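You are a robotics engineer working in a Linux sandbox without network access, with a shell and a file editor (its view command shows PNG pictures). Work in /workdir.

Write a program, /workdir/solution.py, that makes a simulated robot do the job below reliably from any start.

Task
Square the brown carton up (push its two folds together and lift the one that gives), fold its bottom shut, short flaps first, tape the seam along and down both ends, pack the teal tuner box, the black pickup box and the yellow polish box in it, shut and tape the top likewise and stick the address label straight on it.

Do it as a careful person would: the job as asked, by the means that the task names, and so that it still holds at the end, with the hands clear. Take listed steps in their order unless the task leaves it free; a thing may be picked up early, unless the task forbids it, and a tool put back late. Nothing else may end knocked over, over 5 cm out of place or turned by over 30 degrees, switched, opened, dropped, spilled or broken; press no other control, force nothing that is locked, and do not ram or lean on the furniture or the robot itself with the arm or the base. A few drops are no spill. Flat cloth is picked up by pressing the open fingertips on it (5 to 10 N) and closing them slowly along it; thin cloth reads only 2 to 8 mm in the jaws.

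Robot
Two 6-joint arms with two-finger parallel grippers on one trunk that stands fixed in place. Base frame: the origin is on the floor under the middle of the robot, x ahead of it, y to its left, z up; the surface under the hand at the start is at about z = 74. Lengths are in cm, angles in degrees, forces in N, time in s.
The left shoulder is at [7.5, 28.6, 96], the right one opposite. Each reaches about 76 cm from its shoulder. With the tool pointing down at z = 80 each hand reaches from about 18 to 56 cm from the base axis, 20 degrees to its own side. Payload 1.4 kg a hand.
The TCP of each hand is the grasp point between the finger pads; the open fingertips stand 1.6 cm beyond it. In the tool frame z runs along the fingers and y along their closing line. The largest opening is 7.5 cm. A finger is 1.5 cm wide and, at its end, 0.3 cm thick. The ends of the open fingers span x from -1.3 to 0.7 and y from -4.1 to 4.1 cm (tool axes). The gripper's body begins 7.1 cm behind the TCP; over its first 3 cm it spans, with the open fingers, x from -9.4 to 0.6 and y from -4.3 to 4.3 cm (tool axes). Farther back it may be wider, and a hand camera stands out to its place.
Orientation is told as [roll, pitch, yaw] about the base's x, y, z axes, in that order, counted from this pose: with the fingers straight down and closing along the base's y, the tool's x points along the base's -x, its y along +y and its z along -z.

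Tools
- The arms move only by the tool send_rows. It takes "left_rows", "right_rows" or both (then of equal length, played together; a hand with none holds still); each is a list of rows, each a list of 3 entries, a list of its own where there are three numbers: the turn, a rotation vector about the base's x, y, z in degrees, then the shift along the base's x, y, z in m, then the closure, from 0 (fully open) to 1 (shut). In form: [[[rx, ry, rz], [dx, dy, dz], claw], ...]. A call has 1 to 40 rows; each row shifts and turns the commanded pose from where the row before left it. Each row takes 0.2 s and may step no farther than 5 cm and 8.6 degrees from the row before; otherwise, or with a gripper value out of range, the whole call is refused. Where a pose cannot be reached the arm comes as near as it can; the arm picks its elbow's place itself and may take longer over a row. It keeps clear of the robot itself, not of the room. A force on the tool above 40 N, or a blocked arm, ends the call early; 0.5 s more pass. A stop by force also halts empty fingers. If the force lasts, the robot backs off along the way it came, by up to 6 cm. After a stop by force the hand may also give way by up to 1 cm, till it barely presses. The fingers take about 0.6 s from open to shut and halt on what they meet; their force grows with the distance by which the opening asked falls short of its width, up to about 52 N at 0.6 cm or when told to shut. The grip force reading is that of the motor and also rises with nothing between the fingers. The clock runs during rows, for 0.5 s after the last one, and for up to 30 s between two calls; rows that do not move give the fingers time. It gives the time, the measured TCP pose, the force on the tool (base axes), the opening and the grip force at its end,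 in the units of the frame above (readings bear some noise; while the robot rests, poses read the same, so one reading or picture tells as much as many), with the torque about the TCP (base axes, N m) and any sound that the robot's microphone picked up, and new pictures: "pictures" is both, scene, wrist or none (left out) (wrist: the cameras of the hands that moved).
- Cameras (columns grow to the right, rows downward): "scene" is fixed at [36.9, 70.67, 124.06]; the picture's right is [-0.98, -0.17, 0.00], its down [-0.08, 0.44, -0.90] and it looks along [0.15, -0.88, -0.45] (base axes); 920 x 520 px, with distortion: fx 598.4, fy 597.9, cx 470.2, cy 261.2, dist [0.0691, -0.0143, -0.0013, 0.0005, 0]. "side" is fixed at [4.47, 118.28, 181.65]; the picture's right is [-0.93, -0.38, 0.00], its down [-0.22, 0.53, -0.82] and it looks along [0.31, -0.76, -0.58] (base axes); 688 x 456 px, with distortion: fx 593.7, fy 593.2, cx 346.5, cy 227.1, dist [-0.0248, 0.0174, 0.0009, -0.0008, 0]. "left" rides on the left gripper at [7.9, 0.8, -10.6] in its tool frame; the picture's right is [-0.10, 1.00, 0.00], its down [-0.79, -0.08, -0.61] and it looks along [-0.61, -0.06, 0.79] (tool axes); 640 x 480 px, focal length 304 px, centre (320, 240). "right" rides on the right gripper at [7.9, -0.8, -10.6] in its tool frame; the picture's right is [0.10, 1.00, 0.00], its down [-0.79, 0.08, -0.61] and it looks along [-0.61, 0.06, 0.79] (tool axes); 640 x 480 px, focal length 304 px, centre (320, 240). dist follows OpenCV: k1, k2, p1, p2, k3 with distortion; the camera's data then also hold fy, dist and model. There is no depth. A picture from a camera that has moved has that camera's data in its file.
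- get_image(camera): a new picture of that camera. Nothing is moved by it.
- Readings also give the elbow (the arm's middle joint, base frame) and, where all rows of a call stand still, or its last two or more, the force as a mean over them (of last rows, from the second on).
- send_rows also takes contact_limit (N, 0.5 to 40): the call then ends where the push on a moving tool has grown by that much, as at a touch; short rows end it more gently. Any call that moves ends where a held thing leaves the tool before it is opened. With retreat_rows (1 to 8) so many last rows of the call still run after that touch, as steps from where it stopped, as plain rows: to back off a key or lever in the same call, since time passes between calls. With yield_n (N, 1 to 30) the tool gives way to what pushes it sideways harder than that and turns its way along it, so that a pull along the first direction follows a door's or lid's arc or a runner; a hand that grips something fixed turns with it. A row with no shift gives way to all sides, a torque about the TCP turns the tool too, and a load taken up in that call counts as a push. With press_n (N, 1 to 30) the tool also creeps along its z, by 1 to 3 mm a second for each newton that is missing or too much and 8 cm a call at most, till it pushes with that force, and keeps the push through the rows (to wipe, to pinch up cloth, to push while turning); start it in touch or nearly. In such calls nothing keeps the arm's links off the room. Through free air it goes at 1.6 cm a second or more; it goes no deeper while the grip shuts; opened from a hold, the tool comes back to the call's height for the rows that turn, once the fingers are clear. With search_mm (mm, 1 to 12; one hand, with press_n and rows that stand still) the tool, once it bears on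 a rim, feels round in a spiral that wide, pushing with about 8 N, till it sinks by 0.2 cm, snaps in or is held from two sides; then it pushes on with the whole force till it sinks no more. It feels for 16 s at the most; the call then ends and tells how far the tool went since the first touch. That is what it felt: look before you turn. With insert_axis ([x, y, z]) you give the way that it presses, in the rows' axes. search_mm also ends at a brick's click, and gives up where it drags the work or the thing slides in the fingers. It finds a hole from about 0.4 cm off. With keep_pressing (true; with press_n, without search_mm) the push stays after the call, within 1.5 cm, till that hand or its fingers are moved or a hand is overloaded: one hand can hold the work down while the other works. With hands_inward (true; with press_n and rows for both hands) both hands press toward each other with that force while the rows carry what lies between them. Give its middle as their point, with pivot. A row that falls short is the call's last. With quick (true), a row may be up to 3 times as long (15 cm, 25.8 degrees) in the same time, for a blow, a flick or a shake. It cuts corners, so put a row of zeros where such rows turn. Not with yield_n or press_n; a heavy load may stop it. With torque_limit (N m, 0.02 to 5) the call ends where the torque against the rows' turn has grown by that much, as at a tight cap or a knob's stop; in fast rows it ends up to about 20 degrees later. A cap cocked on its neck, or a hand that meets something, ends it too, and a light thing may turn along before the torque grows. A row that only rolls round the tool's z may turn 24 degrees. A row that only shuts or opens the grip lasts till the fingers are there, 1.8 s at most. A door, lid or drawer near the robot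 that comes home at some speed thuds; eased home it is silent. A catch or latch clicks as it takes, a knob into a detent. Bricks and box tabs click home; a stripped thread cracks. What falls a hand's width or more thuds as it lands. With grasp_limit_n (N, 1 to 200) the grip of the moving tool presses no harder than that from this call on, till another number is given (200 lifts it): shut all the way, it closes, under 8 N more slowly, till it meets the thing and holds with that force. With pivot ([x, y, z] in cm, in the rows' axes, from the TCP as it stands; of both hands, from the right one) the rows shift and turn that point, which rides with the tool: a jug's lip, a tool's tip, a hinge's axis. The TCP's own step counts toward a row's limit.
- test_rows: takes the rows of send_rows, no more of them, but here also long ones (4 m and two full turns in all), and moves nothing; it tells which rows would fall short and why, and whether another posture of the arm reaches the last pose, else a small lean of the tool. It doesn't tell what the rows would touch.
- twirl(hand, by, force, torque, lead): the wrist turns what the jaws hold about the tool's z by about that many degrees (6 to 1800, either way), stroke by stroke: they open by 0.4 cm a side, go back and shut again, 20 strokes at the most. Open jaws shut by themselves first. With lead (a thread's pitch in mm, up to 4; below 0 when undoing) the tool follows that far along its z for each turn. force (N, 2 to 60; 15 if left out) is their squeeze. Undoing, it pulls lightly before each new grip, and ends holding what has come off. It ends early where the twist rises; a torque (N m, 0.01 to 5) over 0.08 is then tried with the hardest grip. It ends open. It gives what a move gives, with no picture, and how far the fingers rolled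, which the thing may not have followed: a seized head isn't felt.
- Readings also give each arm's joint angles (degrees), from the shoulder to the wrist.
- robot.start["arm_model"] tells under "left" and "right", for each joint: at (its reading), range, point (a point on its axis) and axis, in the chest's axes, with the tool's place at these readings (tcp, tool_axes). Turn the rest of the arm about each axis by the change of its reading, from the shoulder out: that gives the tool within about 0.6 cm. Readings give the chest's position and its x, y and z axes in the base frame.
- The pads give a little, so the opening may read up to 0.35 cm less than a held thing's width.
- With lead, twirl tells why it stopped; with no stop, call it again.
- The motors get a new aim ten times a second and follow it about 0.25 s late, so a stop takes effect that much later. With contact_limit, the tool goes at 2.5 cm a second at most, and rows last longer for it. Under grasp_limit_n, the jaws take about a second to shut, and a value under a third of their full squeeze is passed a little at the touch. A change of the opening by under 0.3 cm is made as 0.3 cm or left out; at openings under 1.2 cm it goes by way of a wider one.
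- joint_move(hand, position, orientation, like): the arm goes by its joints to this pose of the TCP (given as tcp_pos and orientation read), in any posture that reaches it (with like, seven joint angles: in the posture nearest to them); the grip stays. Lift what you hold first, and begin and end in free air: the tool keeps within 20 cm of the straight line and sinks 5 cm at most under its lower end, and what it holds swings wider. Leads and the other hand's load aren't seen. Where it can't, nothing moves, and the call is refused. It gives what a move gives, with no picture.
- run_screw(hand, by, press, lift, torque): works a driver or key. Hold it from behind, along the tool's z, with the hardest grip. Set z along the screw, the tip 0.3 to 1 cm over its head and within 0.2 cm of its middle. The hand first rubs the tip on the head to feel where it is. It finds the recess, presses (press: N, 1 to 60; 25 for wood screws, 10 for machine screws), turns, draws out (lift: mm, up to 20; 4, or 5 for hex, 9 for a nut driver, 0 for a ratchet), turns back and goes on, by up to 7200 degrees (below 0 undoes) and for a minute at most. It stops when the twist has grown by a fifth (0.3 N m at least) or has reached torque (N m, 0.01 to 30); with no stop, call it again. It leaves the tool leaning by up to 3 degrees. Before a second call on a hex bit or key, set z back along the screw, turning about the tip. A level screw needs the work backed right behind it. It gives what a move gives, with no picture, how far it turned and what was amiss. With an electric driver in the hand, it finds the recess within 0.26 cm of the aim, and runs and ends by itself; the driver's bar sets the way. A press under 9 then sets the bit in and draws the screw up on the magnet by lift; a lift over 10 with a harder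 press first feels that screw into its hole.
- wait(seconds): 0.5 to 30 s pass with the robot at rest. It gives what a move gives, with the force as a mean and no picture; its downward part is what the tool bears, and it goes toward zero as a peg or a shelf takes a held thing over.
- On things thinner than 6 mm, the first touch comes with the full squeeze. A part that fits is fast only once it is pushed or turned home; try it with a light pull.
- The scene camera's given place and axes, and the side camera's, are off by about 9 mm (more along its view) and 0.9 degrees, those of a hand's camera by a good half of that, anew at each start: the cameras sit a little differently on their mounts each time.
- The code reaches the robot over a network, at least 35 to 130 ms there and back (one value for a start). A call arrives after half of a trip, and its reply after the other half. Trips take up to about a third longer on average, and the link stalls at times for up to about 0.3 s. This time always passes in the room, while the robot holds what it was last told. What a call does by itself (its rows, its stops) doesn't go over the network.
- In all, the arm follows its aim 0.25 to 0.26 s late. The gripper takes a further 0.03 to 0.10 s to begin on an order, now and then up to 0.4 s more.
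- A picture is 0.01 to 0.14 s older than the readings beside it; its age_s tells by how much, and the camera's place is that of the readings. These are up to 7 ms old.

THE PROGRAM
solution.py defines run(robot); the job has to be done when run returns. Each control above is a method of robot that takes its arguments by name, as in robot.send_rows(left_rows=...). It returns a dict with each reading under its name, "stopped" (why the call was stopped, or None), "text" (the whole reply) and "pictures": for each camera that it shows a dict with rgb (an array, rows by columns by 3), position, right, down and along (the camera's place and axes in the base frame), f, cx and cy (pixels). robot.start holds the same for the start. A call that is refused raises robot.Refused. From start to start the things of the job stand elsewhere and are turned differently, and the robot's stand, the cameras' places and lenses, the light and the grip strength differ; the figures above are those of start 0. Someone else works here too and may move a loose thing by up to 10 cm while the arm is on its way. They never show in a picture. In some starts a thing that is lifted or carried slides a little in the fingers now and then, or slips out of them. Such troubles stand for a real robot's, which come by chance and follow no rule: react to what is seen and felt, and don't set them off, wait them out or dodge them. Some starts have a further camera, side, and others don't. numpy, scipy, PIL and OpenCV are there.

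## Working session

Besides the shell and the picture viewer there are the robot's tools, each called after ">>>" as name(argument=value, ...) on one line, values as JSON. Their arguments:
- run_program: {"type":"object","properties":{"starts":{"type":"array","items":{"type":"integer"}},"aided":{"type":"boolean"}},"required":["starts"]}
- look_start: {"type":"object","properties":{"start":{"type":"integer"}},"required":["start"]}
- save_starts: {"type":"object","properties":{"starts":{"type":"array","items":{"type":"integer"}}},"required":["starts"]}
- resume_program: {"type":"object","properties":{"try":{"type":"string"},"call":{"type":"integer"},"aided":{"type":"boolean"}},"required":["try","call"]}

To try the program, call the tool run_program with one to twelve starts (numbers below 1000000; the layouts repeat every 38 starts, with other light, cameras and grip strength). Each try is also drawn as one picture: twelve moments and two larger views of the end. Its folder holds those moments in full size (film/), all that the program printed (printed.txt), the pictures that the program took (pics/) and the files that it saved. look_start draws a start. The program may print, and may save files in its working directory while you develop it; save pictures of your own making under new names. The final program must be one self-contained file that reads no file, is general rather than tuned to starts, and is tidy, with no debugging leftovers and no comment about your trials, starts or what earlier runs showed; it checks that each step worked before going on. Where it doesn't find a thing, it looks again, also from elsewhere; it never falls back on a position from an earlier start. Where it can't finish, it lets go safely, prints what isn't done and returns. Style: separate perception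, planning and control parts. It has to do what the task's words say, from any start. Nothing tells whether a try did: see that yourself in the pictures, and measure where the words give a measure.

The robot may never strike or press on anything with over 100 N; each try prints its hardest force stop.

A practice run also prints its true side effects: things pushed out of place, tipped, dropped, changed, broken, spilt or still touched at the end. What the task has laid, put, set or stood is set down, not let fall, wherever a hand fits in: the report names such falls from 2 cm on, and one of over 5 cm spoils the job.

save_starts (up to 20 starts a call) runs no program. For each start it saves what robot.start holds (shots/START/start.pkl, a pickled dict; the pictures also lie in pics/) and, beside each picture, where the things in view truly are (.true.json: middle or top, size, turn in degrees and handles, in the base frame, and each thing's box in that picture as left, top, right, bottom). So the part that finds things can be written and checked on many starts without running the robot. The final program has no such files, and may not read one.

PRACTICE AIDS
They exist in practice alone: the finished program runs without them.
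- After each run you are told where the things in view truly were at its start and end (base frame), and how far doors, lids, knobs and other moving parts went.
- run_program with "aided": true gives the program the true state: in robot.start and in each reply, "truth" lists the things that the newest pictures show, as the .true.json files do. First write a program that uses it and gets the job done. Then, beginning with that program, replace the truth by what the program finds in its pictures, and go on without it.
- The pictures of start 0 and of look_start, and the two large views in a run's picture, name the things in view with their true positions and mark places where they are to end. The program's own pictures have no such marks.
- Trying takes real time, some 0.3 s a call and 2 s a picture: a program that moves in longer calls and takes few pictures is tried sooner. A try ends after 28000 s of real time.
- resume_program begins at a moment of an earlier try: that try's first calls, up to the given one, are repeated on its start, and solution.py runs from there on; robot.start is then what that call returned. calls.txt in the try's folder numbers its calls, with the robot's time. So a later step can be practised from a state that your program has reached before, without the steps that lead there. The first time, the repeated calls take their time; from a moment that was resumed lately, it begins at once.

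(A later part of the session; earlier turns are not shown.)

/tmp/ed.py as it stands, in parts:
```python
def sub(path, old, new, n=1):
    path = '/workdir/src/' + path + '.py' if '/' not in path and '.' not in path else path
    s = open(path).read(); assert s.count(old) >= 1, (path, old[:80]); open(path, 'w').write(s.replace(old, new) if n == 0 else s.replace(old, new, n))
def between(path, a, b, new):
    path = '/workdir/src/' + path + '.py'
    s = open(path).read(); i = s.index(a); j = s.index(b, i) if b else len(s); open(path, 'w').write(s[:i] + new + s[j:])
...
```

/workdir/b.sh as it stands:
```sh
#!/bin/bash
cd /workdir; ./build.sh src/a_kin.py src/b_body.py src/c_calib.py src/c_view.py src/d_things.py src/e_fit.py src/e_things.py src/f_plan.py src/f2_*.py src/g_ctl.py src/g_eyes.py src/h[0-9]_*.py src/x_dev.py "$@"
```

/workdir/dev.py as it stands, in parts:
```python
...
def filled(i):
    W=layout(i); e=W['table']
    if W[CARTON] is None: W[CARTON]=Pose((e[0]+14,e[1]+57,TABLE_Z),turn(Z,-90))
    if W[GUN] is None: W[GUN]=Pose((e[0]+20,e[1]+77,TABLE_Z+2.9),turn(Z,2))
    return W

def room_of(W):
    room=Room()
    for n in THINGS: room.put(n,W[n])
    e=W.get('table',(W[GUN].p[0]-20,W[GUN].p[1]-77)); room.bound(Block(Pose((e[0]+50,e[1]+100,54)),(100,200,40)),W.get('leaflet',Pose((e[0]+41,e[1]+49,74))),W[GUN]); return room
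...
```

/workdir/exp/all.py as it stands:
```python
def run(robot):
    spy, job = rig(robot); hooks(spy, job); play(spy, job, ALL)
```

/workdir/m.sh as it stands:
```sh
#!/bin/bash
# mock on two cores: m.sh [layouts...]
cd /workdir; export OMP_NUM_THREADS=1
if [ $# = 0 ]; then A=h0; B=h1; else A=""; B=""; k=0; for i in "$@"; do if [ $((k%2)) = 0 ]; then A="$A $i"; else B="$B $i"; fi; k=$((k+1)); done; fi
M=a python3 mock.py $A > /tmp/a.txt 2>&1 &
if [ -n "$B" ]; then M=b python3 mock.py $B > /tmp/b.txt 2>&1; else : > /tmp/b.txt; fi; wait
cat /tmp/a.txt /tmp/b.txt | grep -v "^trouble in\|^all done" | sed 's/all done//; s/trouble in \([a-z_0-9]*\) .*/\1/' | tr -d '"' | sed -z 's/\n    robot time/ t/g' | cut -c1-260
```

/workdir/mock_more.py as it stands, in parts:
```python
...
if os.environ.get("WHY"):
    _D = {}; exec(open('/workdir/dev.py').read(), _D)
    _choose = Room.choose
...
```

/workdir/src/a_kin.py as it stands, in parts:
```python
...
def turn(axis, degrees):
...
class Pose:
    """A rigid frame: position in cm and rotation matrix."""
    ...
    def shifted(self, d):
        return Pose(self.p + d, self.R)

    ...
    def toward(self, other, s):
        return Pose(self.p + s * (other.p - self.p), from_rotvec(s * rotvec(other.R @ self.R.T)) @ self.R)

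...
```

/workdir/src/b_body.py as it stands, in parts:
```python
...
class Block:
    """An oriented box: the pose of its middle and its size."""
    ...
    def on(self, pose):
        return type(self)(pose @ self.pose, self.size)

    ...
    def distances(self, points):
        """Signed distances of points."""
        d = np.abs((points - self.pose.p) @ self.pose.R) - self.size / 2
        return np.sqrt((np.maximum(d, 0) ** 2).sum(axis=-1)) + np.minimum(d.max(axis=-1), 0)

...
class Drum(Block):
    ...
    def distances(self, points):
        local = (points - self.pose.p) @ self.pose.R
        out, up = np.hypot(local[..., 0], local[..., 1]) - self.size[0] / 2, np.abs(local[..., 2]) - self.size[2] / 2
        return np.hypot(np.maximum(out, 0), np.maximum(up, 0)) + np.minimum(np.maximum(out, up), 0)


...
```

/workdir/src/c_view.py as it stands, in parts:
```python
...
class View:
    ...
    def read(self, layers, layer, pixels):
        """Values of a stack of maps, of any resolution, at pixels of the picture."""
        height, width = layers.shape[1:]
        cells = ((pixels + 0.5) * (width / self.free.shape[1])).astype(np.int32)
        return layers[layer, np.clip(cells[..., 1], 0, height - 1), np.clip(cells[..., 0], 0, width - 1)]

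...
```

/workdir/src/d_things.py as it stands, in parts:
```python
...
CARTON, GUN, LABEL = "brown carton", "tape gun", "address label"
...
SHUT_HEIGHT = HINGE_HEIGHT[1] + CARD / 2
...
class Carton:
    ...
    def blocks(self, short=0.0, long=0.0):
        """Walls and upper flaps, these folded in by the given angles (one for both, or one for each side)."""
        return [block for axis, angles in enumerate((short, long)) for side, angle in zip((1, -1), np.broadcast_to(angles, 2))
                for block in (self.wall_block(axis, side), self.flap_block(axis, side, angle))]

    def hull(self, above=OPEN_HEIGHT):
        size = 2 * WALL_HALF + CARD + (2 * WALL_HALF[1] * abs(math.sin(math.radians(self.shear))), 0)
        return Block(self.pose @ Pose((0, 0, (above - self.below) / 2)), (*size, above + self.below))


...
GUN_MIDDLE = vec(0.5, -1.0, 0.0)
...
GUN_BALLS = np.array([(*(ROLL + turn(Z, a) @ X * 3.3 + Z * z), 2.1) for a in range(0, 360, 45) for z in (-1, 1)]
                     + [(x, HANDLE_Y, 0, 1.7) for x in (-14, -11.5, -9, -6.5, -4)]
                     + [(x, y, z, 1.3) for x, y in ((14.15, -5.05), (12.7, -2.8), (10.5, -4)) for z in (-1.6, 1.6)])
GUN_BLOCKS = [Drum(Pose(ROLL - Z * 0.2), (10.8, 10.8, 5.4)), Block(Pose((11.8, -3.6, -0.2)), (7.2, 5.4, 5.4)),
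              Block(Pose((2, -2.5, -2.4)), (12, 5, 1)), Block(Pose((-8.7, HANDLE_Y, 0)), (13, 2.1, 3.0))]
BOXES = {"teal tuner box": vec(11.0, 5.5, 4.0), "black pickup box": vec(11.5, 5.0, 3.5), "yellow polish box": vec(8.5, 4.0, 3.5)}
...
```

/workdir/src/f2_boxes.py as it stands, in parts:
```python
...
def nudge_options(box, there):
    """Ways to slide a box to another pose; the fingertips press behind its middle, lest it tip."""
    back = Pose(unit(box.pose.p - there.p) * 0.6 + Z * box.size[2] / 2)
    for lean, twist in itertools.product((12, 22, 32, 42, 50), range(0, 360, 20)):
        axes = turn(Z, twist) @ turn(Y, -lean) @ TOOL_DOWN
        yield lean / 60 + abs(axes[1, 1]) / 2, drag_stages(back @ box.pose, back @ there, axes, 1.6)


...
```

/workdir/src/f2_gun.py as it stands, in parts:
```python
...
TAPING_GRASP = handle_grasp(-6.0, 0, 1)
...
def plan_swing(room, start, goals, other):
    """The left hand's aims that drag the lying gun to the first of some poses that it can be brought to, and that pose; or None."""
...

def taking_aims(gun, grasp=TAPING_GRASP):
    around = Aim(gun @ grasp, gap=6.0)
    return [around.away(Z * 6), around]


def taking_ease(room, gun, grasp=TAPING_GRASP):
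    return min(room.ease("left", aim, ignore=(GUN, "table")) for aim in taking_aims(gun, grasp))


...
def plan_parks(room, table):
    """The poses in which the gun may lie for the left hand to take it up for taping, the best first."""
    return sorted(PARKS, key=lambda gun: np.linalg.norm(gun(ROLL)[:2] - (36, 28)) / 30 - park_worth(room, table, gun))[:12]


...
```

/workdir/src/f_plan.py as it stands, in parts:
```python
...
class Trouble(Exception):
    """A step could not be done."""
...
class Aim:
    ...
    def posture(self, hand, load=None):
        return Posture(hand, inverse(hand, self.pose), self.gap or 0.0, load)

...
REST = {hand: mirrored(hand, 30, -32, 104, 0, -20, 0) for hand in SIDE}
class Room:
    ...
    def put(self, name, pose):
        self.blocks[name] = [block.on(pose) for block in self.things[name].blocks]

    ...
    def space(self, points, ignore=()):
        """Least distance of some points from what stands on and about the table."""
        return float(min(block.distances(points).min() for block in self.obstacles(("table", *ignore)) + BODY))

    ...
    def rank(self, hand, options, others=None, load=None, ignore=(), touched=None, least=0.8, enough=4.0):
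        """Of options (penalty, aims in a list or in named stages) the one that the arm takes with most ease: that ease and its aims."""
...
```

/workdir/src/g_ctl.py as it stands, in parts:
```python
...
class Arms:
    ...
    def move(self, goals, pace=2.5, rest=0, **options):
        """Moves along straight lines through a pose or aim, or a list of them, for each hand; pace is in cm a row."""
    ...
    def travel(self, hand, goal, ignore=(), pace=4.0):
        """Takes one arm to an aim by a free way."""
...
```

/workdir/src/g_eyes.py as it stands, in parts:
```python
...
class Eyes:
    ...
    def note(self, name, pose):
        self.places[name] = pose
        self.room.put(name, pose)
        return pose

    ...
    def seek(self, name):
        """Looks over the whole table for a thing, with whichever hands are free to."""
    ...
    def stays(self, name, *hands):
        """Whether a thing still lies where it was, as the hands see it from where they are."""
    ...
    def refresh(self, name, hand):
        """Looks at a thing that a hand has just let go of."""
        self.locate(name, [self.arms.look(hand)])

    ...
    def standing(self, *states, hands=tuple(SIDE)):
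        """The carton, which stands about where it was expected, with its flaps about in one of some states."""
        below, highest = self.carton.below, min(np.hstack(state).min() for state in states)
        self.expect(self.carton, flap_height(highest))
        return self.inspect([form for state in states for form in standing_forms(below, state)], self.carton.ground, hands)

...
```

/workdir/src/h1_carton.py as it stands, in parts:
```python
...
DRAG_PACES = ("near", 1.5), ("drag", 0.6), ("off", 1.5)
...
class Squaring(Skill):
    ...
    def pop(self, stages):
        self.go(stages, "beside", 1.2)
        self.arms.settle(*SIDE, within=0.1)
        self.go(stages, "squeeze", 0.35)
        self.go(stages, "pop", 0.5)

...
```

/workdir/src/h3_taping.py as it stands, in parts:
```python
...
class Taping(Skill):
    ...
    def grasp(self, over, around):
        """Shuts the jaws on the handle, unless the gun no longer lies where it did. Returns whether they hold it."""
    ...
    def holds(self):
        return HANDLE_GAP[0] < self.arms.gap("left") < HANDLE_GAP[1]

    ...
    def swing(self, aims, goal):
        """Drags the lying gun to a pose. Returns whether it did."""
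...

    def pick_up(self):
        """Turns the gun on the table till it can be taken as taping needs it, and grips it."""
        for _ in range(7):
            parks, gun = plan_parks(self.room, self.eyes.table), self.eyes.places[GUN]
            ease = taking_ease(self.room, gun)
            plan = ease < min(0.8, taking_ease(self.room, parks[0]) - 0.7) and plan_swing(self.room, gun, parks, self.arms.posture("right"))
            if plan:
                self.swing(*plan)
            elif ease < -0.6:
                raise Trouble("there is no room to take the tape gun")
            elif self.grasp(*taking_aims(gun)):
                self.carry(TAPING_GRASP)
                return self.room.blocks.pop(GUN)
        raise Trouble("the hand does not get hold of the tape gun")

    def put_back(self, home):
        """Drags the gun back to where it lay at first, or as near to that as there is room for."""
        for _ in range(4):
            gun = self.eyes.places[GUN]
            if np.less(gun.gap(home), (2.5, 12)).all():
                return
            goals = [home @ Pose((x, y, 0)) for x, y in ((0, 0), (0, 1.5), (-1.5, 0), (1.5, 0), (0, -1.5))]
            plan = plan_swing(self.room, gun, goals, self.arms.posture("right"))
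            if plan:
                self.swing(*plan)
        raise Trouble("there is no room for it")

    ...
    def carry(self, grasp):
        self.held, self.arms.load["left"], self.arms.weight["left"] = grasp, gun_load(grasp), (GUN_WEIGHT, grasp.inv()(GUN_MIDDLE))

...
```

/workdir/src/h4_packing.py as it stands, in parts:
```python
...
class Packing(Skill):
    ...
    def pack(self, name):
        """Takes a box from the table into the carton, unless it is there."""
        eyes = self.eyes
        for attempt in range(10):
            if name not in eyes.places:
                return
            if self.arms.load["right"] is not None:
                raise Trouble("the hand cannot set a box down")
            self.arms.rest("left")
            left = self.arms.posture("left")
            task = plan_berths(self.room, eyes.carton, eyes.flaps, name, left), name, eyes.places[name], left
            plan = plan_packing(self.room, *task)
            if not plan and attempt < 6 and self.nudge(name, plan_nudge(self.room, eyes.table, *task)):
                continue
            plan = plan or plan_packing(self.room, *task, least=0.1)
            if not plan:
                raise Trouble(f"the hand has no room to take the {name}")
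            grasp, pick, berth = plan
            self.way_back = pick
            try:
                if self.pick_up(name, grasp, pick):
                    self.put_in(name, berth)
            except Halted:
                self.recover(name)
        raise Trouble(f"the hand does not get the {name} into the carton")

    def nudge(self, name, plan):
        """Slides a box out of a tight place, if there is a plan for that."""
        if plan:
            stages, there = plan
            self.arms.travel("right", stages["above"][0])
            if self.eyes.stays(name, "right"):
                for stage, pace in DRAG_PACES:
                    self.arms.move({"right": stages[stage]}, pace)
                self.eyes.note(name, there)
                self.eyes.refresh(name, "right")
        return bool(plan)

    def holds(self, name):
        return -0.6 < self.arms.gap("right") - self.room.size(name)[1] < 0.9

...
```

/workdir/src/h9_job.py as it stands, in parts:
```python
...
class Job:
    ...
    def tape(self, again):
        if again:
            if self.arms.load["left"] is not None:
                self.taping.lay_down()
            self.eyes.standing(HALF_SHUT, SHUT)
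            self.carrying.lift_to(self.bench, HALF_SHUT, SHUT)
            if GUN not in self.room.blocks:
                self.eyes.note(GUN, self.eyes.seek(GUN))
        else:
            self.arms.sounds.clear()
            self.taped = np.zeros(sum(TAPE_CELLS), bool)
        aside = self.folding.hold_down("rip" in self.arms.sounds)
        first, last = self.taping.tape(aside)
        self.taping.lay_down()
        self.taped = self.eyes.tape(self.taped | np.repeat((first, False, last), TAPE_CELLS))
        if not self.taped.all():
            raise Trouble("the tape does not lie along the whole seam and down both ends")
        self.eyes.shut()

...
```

```bash
cd /workdir && sed -n 1,30p src/h1_carton.py && cat > /tmp/p.py <<'E'
from ed import *
sub('f2_gun', '''def taking_aims(''', '''def plan_freeing(room, table, gun, other):
    """The left hand's aims that slide the gun by its roll out of a tight place, and its pose there; or None."""
    roll, ends = GUN_BLOCKS[0], []
    for distance, heading in itertools.product((5, 9, 13), range(0, 360, 30)):
        there = gun.shifted(turn(Z, heading) @ X * distance)
        now, *later = (room.space(gun.toward(there, share)(GUN_BALLS[:, :3]), [GUN]) for share in (0, 0.3, 0.6, 1))
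        if min(later) > min(2.0, now - 0.1) and table.distances(there(GUN_MIDDLE) - Z * 10) < -3:
            ends.append((distance / 5 - min(room.space(there(GUN_BALLS[:, :3]), [GUN]), 9), there))
    for _, there in sorted(ends, key=lambda end: end[0])[:8]:
        stages = room.rank("left", nudge_options(roll.on(gun), there @ roll.pose), other, ignore=(GUN, "table"), least=0.4, enough=2.0)[1]
        if stages:
            return stages, there
    return None


def taking_aims(''')
between('h4_packing', '    def nudge(self, name, plan):', '    def holds(self, name):', '')
sub('h4_packing', 'self.nudge(name, plan_nudge', 'self.nudge("right", name, plan_nudge')
between('h3_taping', '    def pick_up(self):', '    def put_back(', '''    def get_ready(self):
        """Turns the gun on the table till it can be taken as taping needs it."""
        room, table, right = self.room, self.eyes.table, self.arms.posture("right")
        for _ in range(7):
            parks, gun = plan_parks(room, table), self.eyes.places[GUN]
            ease = taking_ease(room, gun)
            plan = ease < min(0.8, taking_ease(room, parks[0]) - 0.7) and plan_swing(room, gun, parks, right)
            if plan:
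                self.swing(*plan)
            elif ease >= -0.6:
                return
            elif not self.nudge("left", GUN, plan_freeing(room, table, gun, right)):
                break
        raise Trouble("there is no room to take the tape gun")

    def pick_up(self):
        for _ in range(5):
            self.get_ready()
            if self.grasp(*taking_aims(self.eyes.places[GUN])):
                self.carry(TAPING_GRASP)
                return self.room.blocks.pop(GUN)
        raise Trouble("the hand does not get hold of the tape gun")

''')
sub('h9_job', '''                self.eyes.note(GUN, self.eyes.seek(GUN))
''', '''                self.eyes.note(GUN, self.eyes.seek(GUN))
            self.taping.get_ready()
''')
E
cat ed.py
```

```text
# ---------------------------------------------------------------- control: squaring and carrying the carton

FOLD_HEIGHT = 0.8
FOLD_GIVEN = (35.3, 37.0)
SQUARE_ENOUGH = 11
LEANS_FAR = 36
BENT = 22
DRAG_PACES = ("near", 1.5), ("drag", 0.6), ("off", 1.5)


class Skill:
    def __init__(self, eyes):
        self.eyes, self.arms, self.room = eyes, eyes.arms, eyes.room

    def spread(self):
        """How far apart the points are with which the two hands work."""
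        return float(np.linalg.norm(self.arms.place("left") - self.arms.place("right")))


class Squaring(Skill):
    """Opens the flat carton to a square tube."""

    tip = FOLD_HEIGHT

    def go(self, stages, stage, pace, hands=tuple(SIDE)):
        """Goes through a stage, or as far as the card lets the hands; what came of it is seen afterwards."""
        with contextlib.suppress(Halted):
            self.arms.move({hand: stages[hand][stage] for hand in hands}, pace)
def sub(path, old, new, n=1):
    path = '/workdir/src/' + path + '.py' if '/' not in path and '.' not in path else path
    s = open(path).read(); assert s.count(old) >= 1, (path, old[:80]); open(path, 'w').write(s.replace(old, new) if n == 0 else s.replace(old, new, n))
def between(path, a, b, new):
    path = '/workdir/src/' + path + '.py'
    s = open(path).read(); i = s.index(a); j = s.index(b, i) if b else len(s); open(path, 'w').write(s[:i] + new + s[j:])
def app(path, new): open('/workdir/src/' + path + '.py', 'a').write(new)
```

```bash
cd /workdir && cat >> /tmp/p.py <<'E'
sub('h1_carton', '''

class Squaring(Skill):''', '''
    def nudge(self, hand, name, plan):
        """Slides a thing out of a tight place, if there is a plan for that."""
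        if plan:
            stages, there = plan
            self.arms.travel(hand, stages["above"][0])
            if self.eyes.stays(name, hand):
                for stage, pace in DRAG_PACES:
                    self.arms.move({hand: stages[stage]}, pace)
                self.eyes.note(name, there)
                self.eyes.refresh(name, hand)
        return bool(plan)


class Squaring(Skill):''')
E
cp /tmp/p.py ./_p.py && python3 _p.py && rm _p.py && sed -n 80,140p dev.py
```

```text
    for y in range(int(np.ceil(yr[0]/step))*step,int(yr[1]),step):
        u=int((yr[1]-y)/res)-1; im[u,:6]=255; cv2.putText(im,str(y),(8,u+3),0,.35,(255,255,255))
    return im
def layout(i):
    """true poses of a layout; table and leaflet from a survey where there is one"""
    T=truth(i)
    for run in sorted(glob.glob(f'/workdir/runs/*_start{i}/survey.pkl')): T={**pickle.load(open(run,'rb'))[1],**T}
    worlds=[pickle.load(open(p,'rb')) for p in sorted(p for k in (0,38) for p in glob.glob(f'/workdir/runs/*_start{i+k}/world.pkl'))[:1]]
    for F,t in worlds: T={**t,**T}
    f=lambda n,z,dy=0: Pose((*T[n]['centre'][:2],TABLE_Z+z),turn(Z,T[n]['yaw']+dy)) if n in T else None
    W={CARTON:f('brown carton',0),GUN:f('red tape gun',2.9),LABEL:f('address label',7.5,90),**{n:f(n,BOXES[n][2]/2) for n in BOXES}}
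    p=f'/workdir/runs/069_start{i}/found.pkl'
    for F in [pickle.load(open(p,'rb'))] if os.path.exists(p) else [w[0] for w in worlds]: W['leaflet']=Pose(*F['leaflet']); W['table']=F['table']
    if 'table' not in W: W['table']=(W[LABEL].p[0]-37.5,W[LABEL].p[1]-14)
    return W

def filled(i):
    W=layout(i); e=W['table']
    if W[CARTON] is None: W[CARTON]=Pose((e[0]+14,e[1]+57,TABLE_Z),turn(Z,-90))
    if W[GUN] is None: W[GUN]=Pose((e[0]+20,e[1]+77,TABLE_Z+2.9),turn(Z,2))
    return W

def room_of(W):
    room=Room()
    for n in THINGS: room.put(n,W[n])
    e=W.get('table',(W[GUN].p[0]-20,W[GUN].p[1]-77)); room.bound(Block(Pose((e[0]+50,e[1]+100,54)),(100,200,40)),W.get('leaflet',Pose((e[0]+41,e[1]+49,74))),W[GUN]); return room
FULL=[i for i in range(38) if all(layout(i)[n] is not None for n in THINGS)]
def state(run, step):
    G={}; exec(open('/workdir/src/x_dev.py').read().split('def _data')[0].replace('open("log.txt", "w")','None'), globals())
    return unplain(pickle.load(open(f'/workdir/runs/{run}/{step}.pkl','rb')))
def tools(run, step, n):
    M=state(run,step)['arms']['models']; r=[x for x in replies(run) if x[0]==n][0][1]
    return {h:M[h].tool(np.delete(np.array(r[h+'_joint angles'],float),2)) for h in SIDE}, r

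def shots(run):
    f=open(f'/workdir/runs/{run}/shots.pkl','rb'); out=[]
    files=[p for p in sorted(glob.glob(f'/workdir/runs/{run}/pics/*.png')) if p.endswith(('left.png','right.png')) and not os.path.basename(p).startswith('000')]
    while True:
        try: out.append(pickle.load(f))
        except EOFError: return list(zip(out[::-1], files[::-1]))[::-1]
def view_of(d, p):
    return View(d['hand'], dict(rgb=cv2.imread(p)[:,:,::-1], f=d['f'], cx=d['centre'][0]+.5, cy=d['centre'][1]+.5), d['readings'], d['gap'], ArmModel(d['hand'], d['errors']), d['balls'])

def true_gun(g, guess, off):
    from scipy.optimize import least_squares
    c=np.array(g['centre'])+off; h=np.array(g['handles'][0])+off
    def res(w):
        R=from_rotvec(w)@guess.R
        return np.r_[(c+R@vec(-8.7,-1.7,0)-h)/0.05, (math.degrees(math.acos(R[2,2]))-g['tilt'])/0.5, wrap(Pose(R=R).yaw-g['yaw'])*math.hypot(R[0,0],R[1,0])/0.5, w/50]
    s=least_squares(res,np.zeros(3)); return Pose(c,from_rotvec(s.x)@guess.R), s.cost
```

```bash
cd /workdir && cat > /tmp/t.py <<'E'
exec(open('/workdir/dev.py').read())
import time
W=filled(7); room=room_of(W); e=W['table']; table=Block(Pose((e[0]+50,e[1]+100,54)),(100,200,40))
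for n in BOXES: room.blocks.pop(n)
c=standing(Pose((43,-0.8,74),turn(Z,37)),SHUT_HEIGHT); room.blocks[CARTON]=[c.hull(11)]
right=REST['right'].posture('right')
for x,y,h in ((33.2,7.2,45),(31,5,50),(30,2,60),(29,-5,70),(32,10,40),(33,13,30),(36,14,100),(34,12,-30),(33,9,170)):
    gun=Pose((x,y,76.9),turn(Z,h)); room.put(GUN,gun); t=time.time()
    out=[]
    for k in range(4):
        parks=plan_parks(room,table); ease=taking_ease(room,gun)
        plan= ease < min(0.8, taking_ease(room, parks[0]) - 0.7) and plan_swing(room,gun,parks,right)
        if plan: gun=plan[1]; out.append(('swing',gun.p[:2].round(),round(gun.yaw)))
        elif ease>=-0.6: out.append('ok'); break
        else:
            p=plan_freeing(room,table,gun,right)
            if not p: out.append('NONE'); break
            gun=p[1]; out.append(('free',gun.p[:2].round()))
        room.put(GUN,gun)
    print((x,y,h), round(room.space(Pose((x,y,76.9),turn(Z,h))(GUN_BALLS[:,:3]),[GUN]),1), out, round(time.time()-t))
E
OMP_NUM_THREADS=1 python3 /tmp/t.py
```

```text
(33.2, 7.2, 45) 1.0 [('free', array([33., 16.])), ('swing', array([35., 19.]), 32), 'ok'] 2
(31, 5, 50) 0.8 [('free', array([31., 14.])), ('swing', array([35., 19.]), 32), 'ok'] 2
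(30, 2, 60) 0.4 [('free', array([30., 15.])), ('swing', array([35., 19.]), 32), 'ok'] 1
(29, -5, 70) -2.0 ['NONE'] 1
(32, 10, 40) 2.7 ['ok'] 2
(33, 13, 30) 3.1 ['ok'] 2
(36, 14, 100) -2.9 [('free', array([32., 16.])), 'NONE'] 2
(34, 12, -30) -4.5 [('free', array([34., 25.])), 'NONE'] 3
(33, 9, 170) -2.6 [('free', array([38., 17.])), 'ok'] 0
```

```bash
cd /workdir && ./b.sh exp/e41.py exp/all.py && SHEAR=5 WHY=1 ./m.sh 21 15 2>&1 | tail -20
```

```text
21  t 688 cpu 55 []
15  t 659 cpu 47 []
```

```bash
cd /workdir && cp -r src bak/src100
```

```text
(no output)
```

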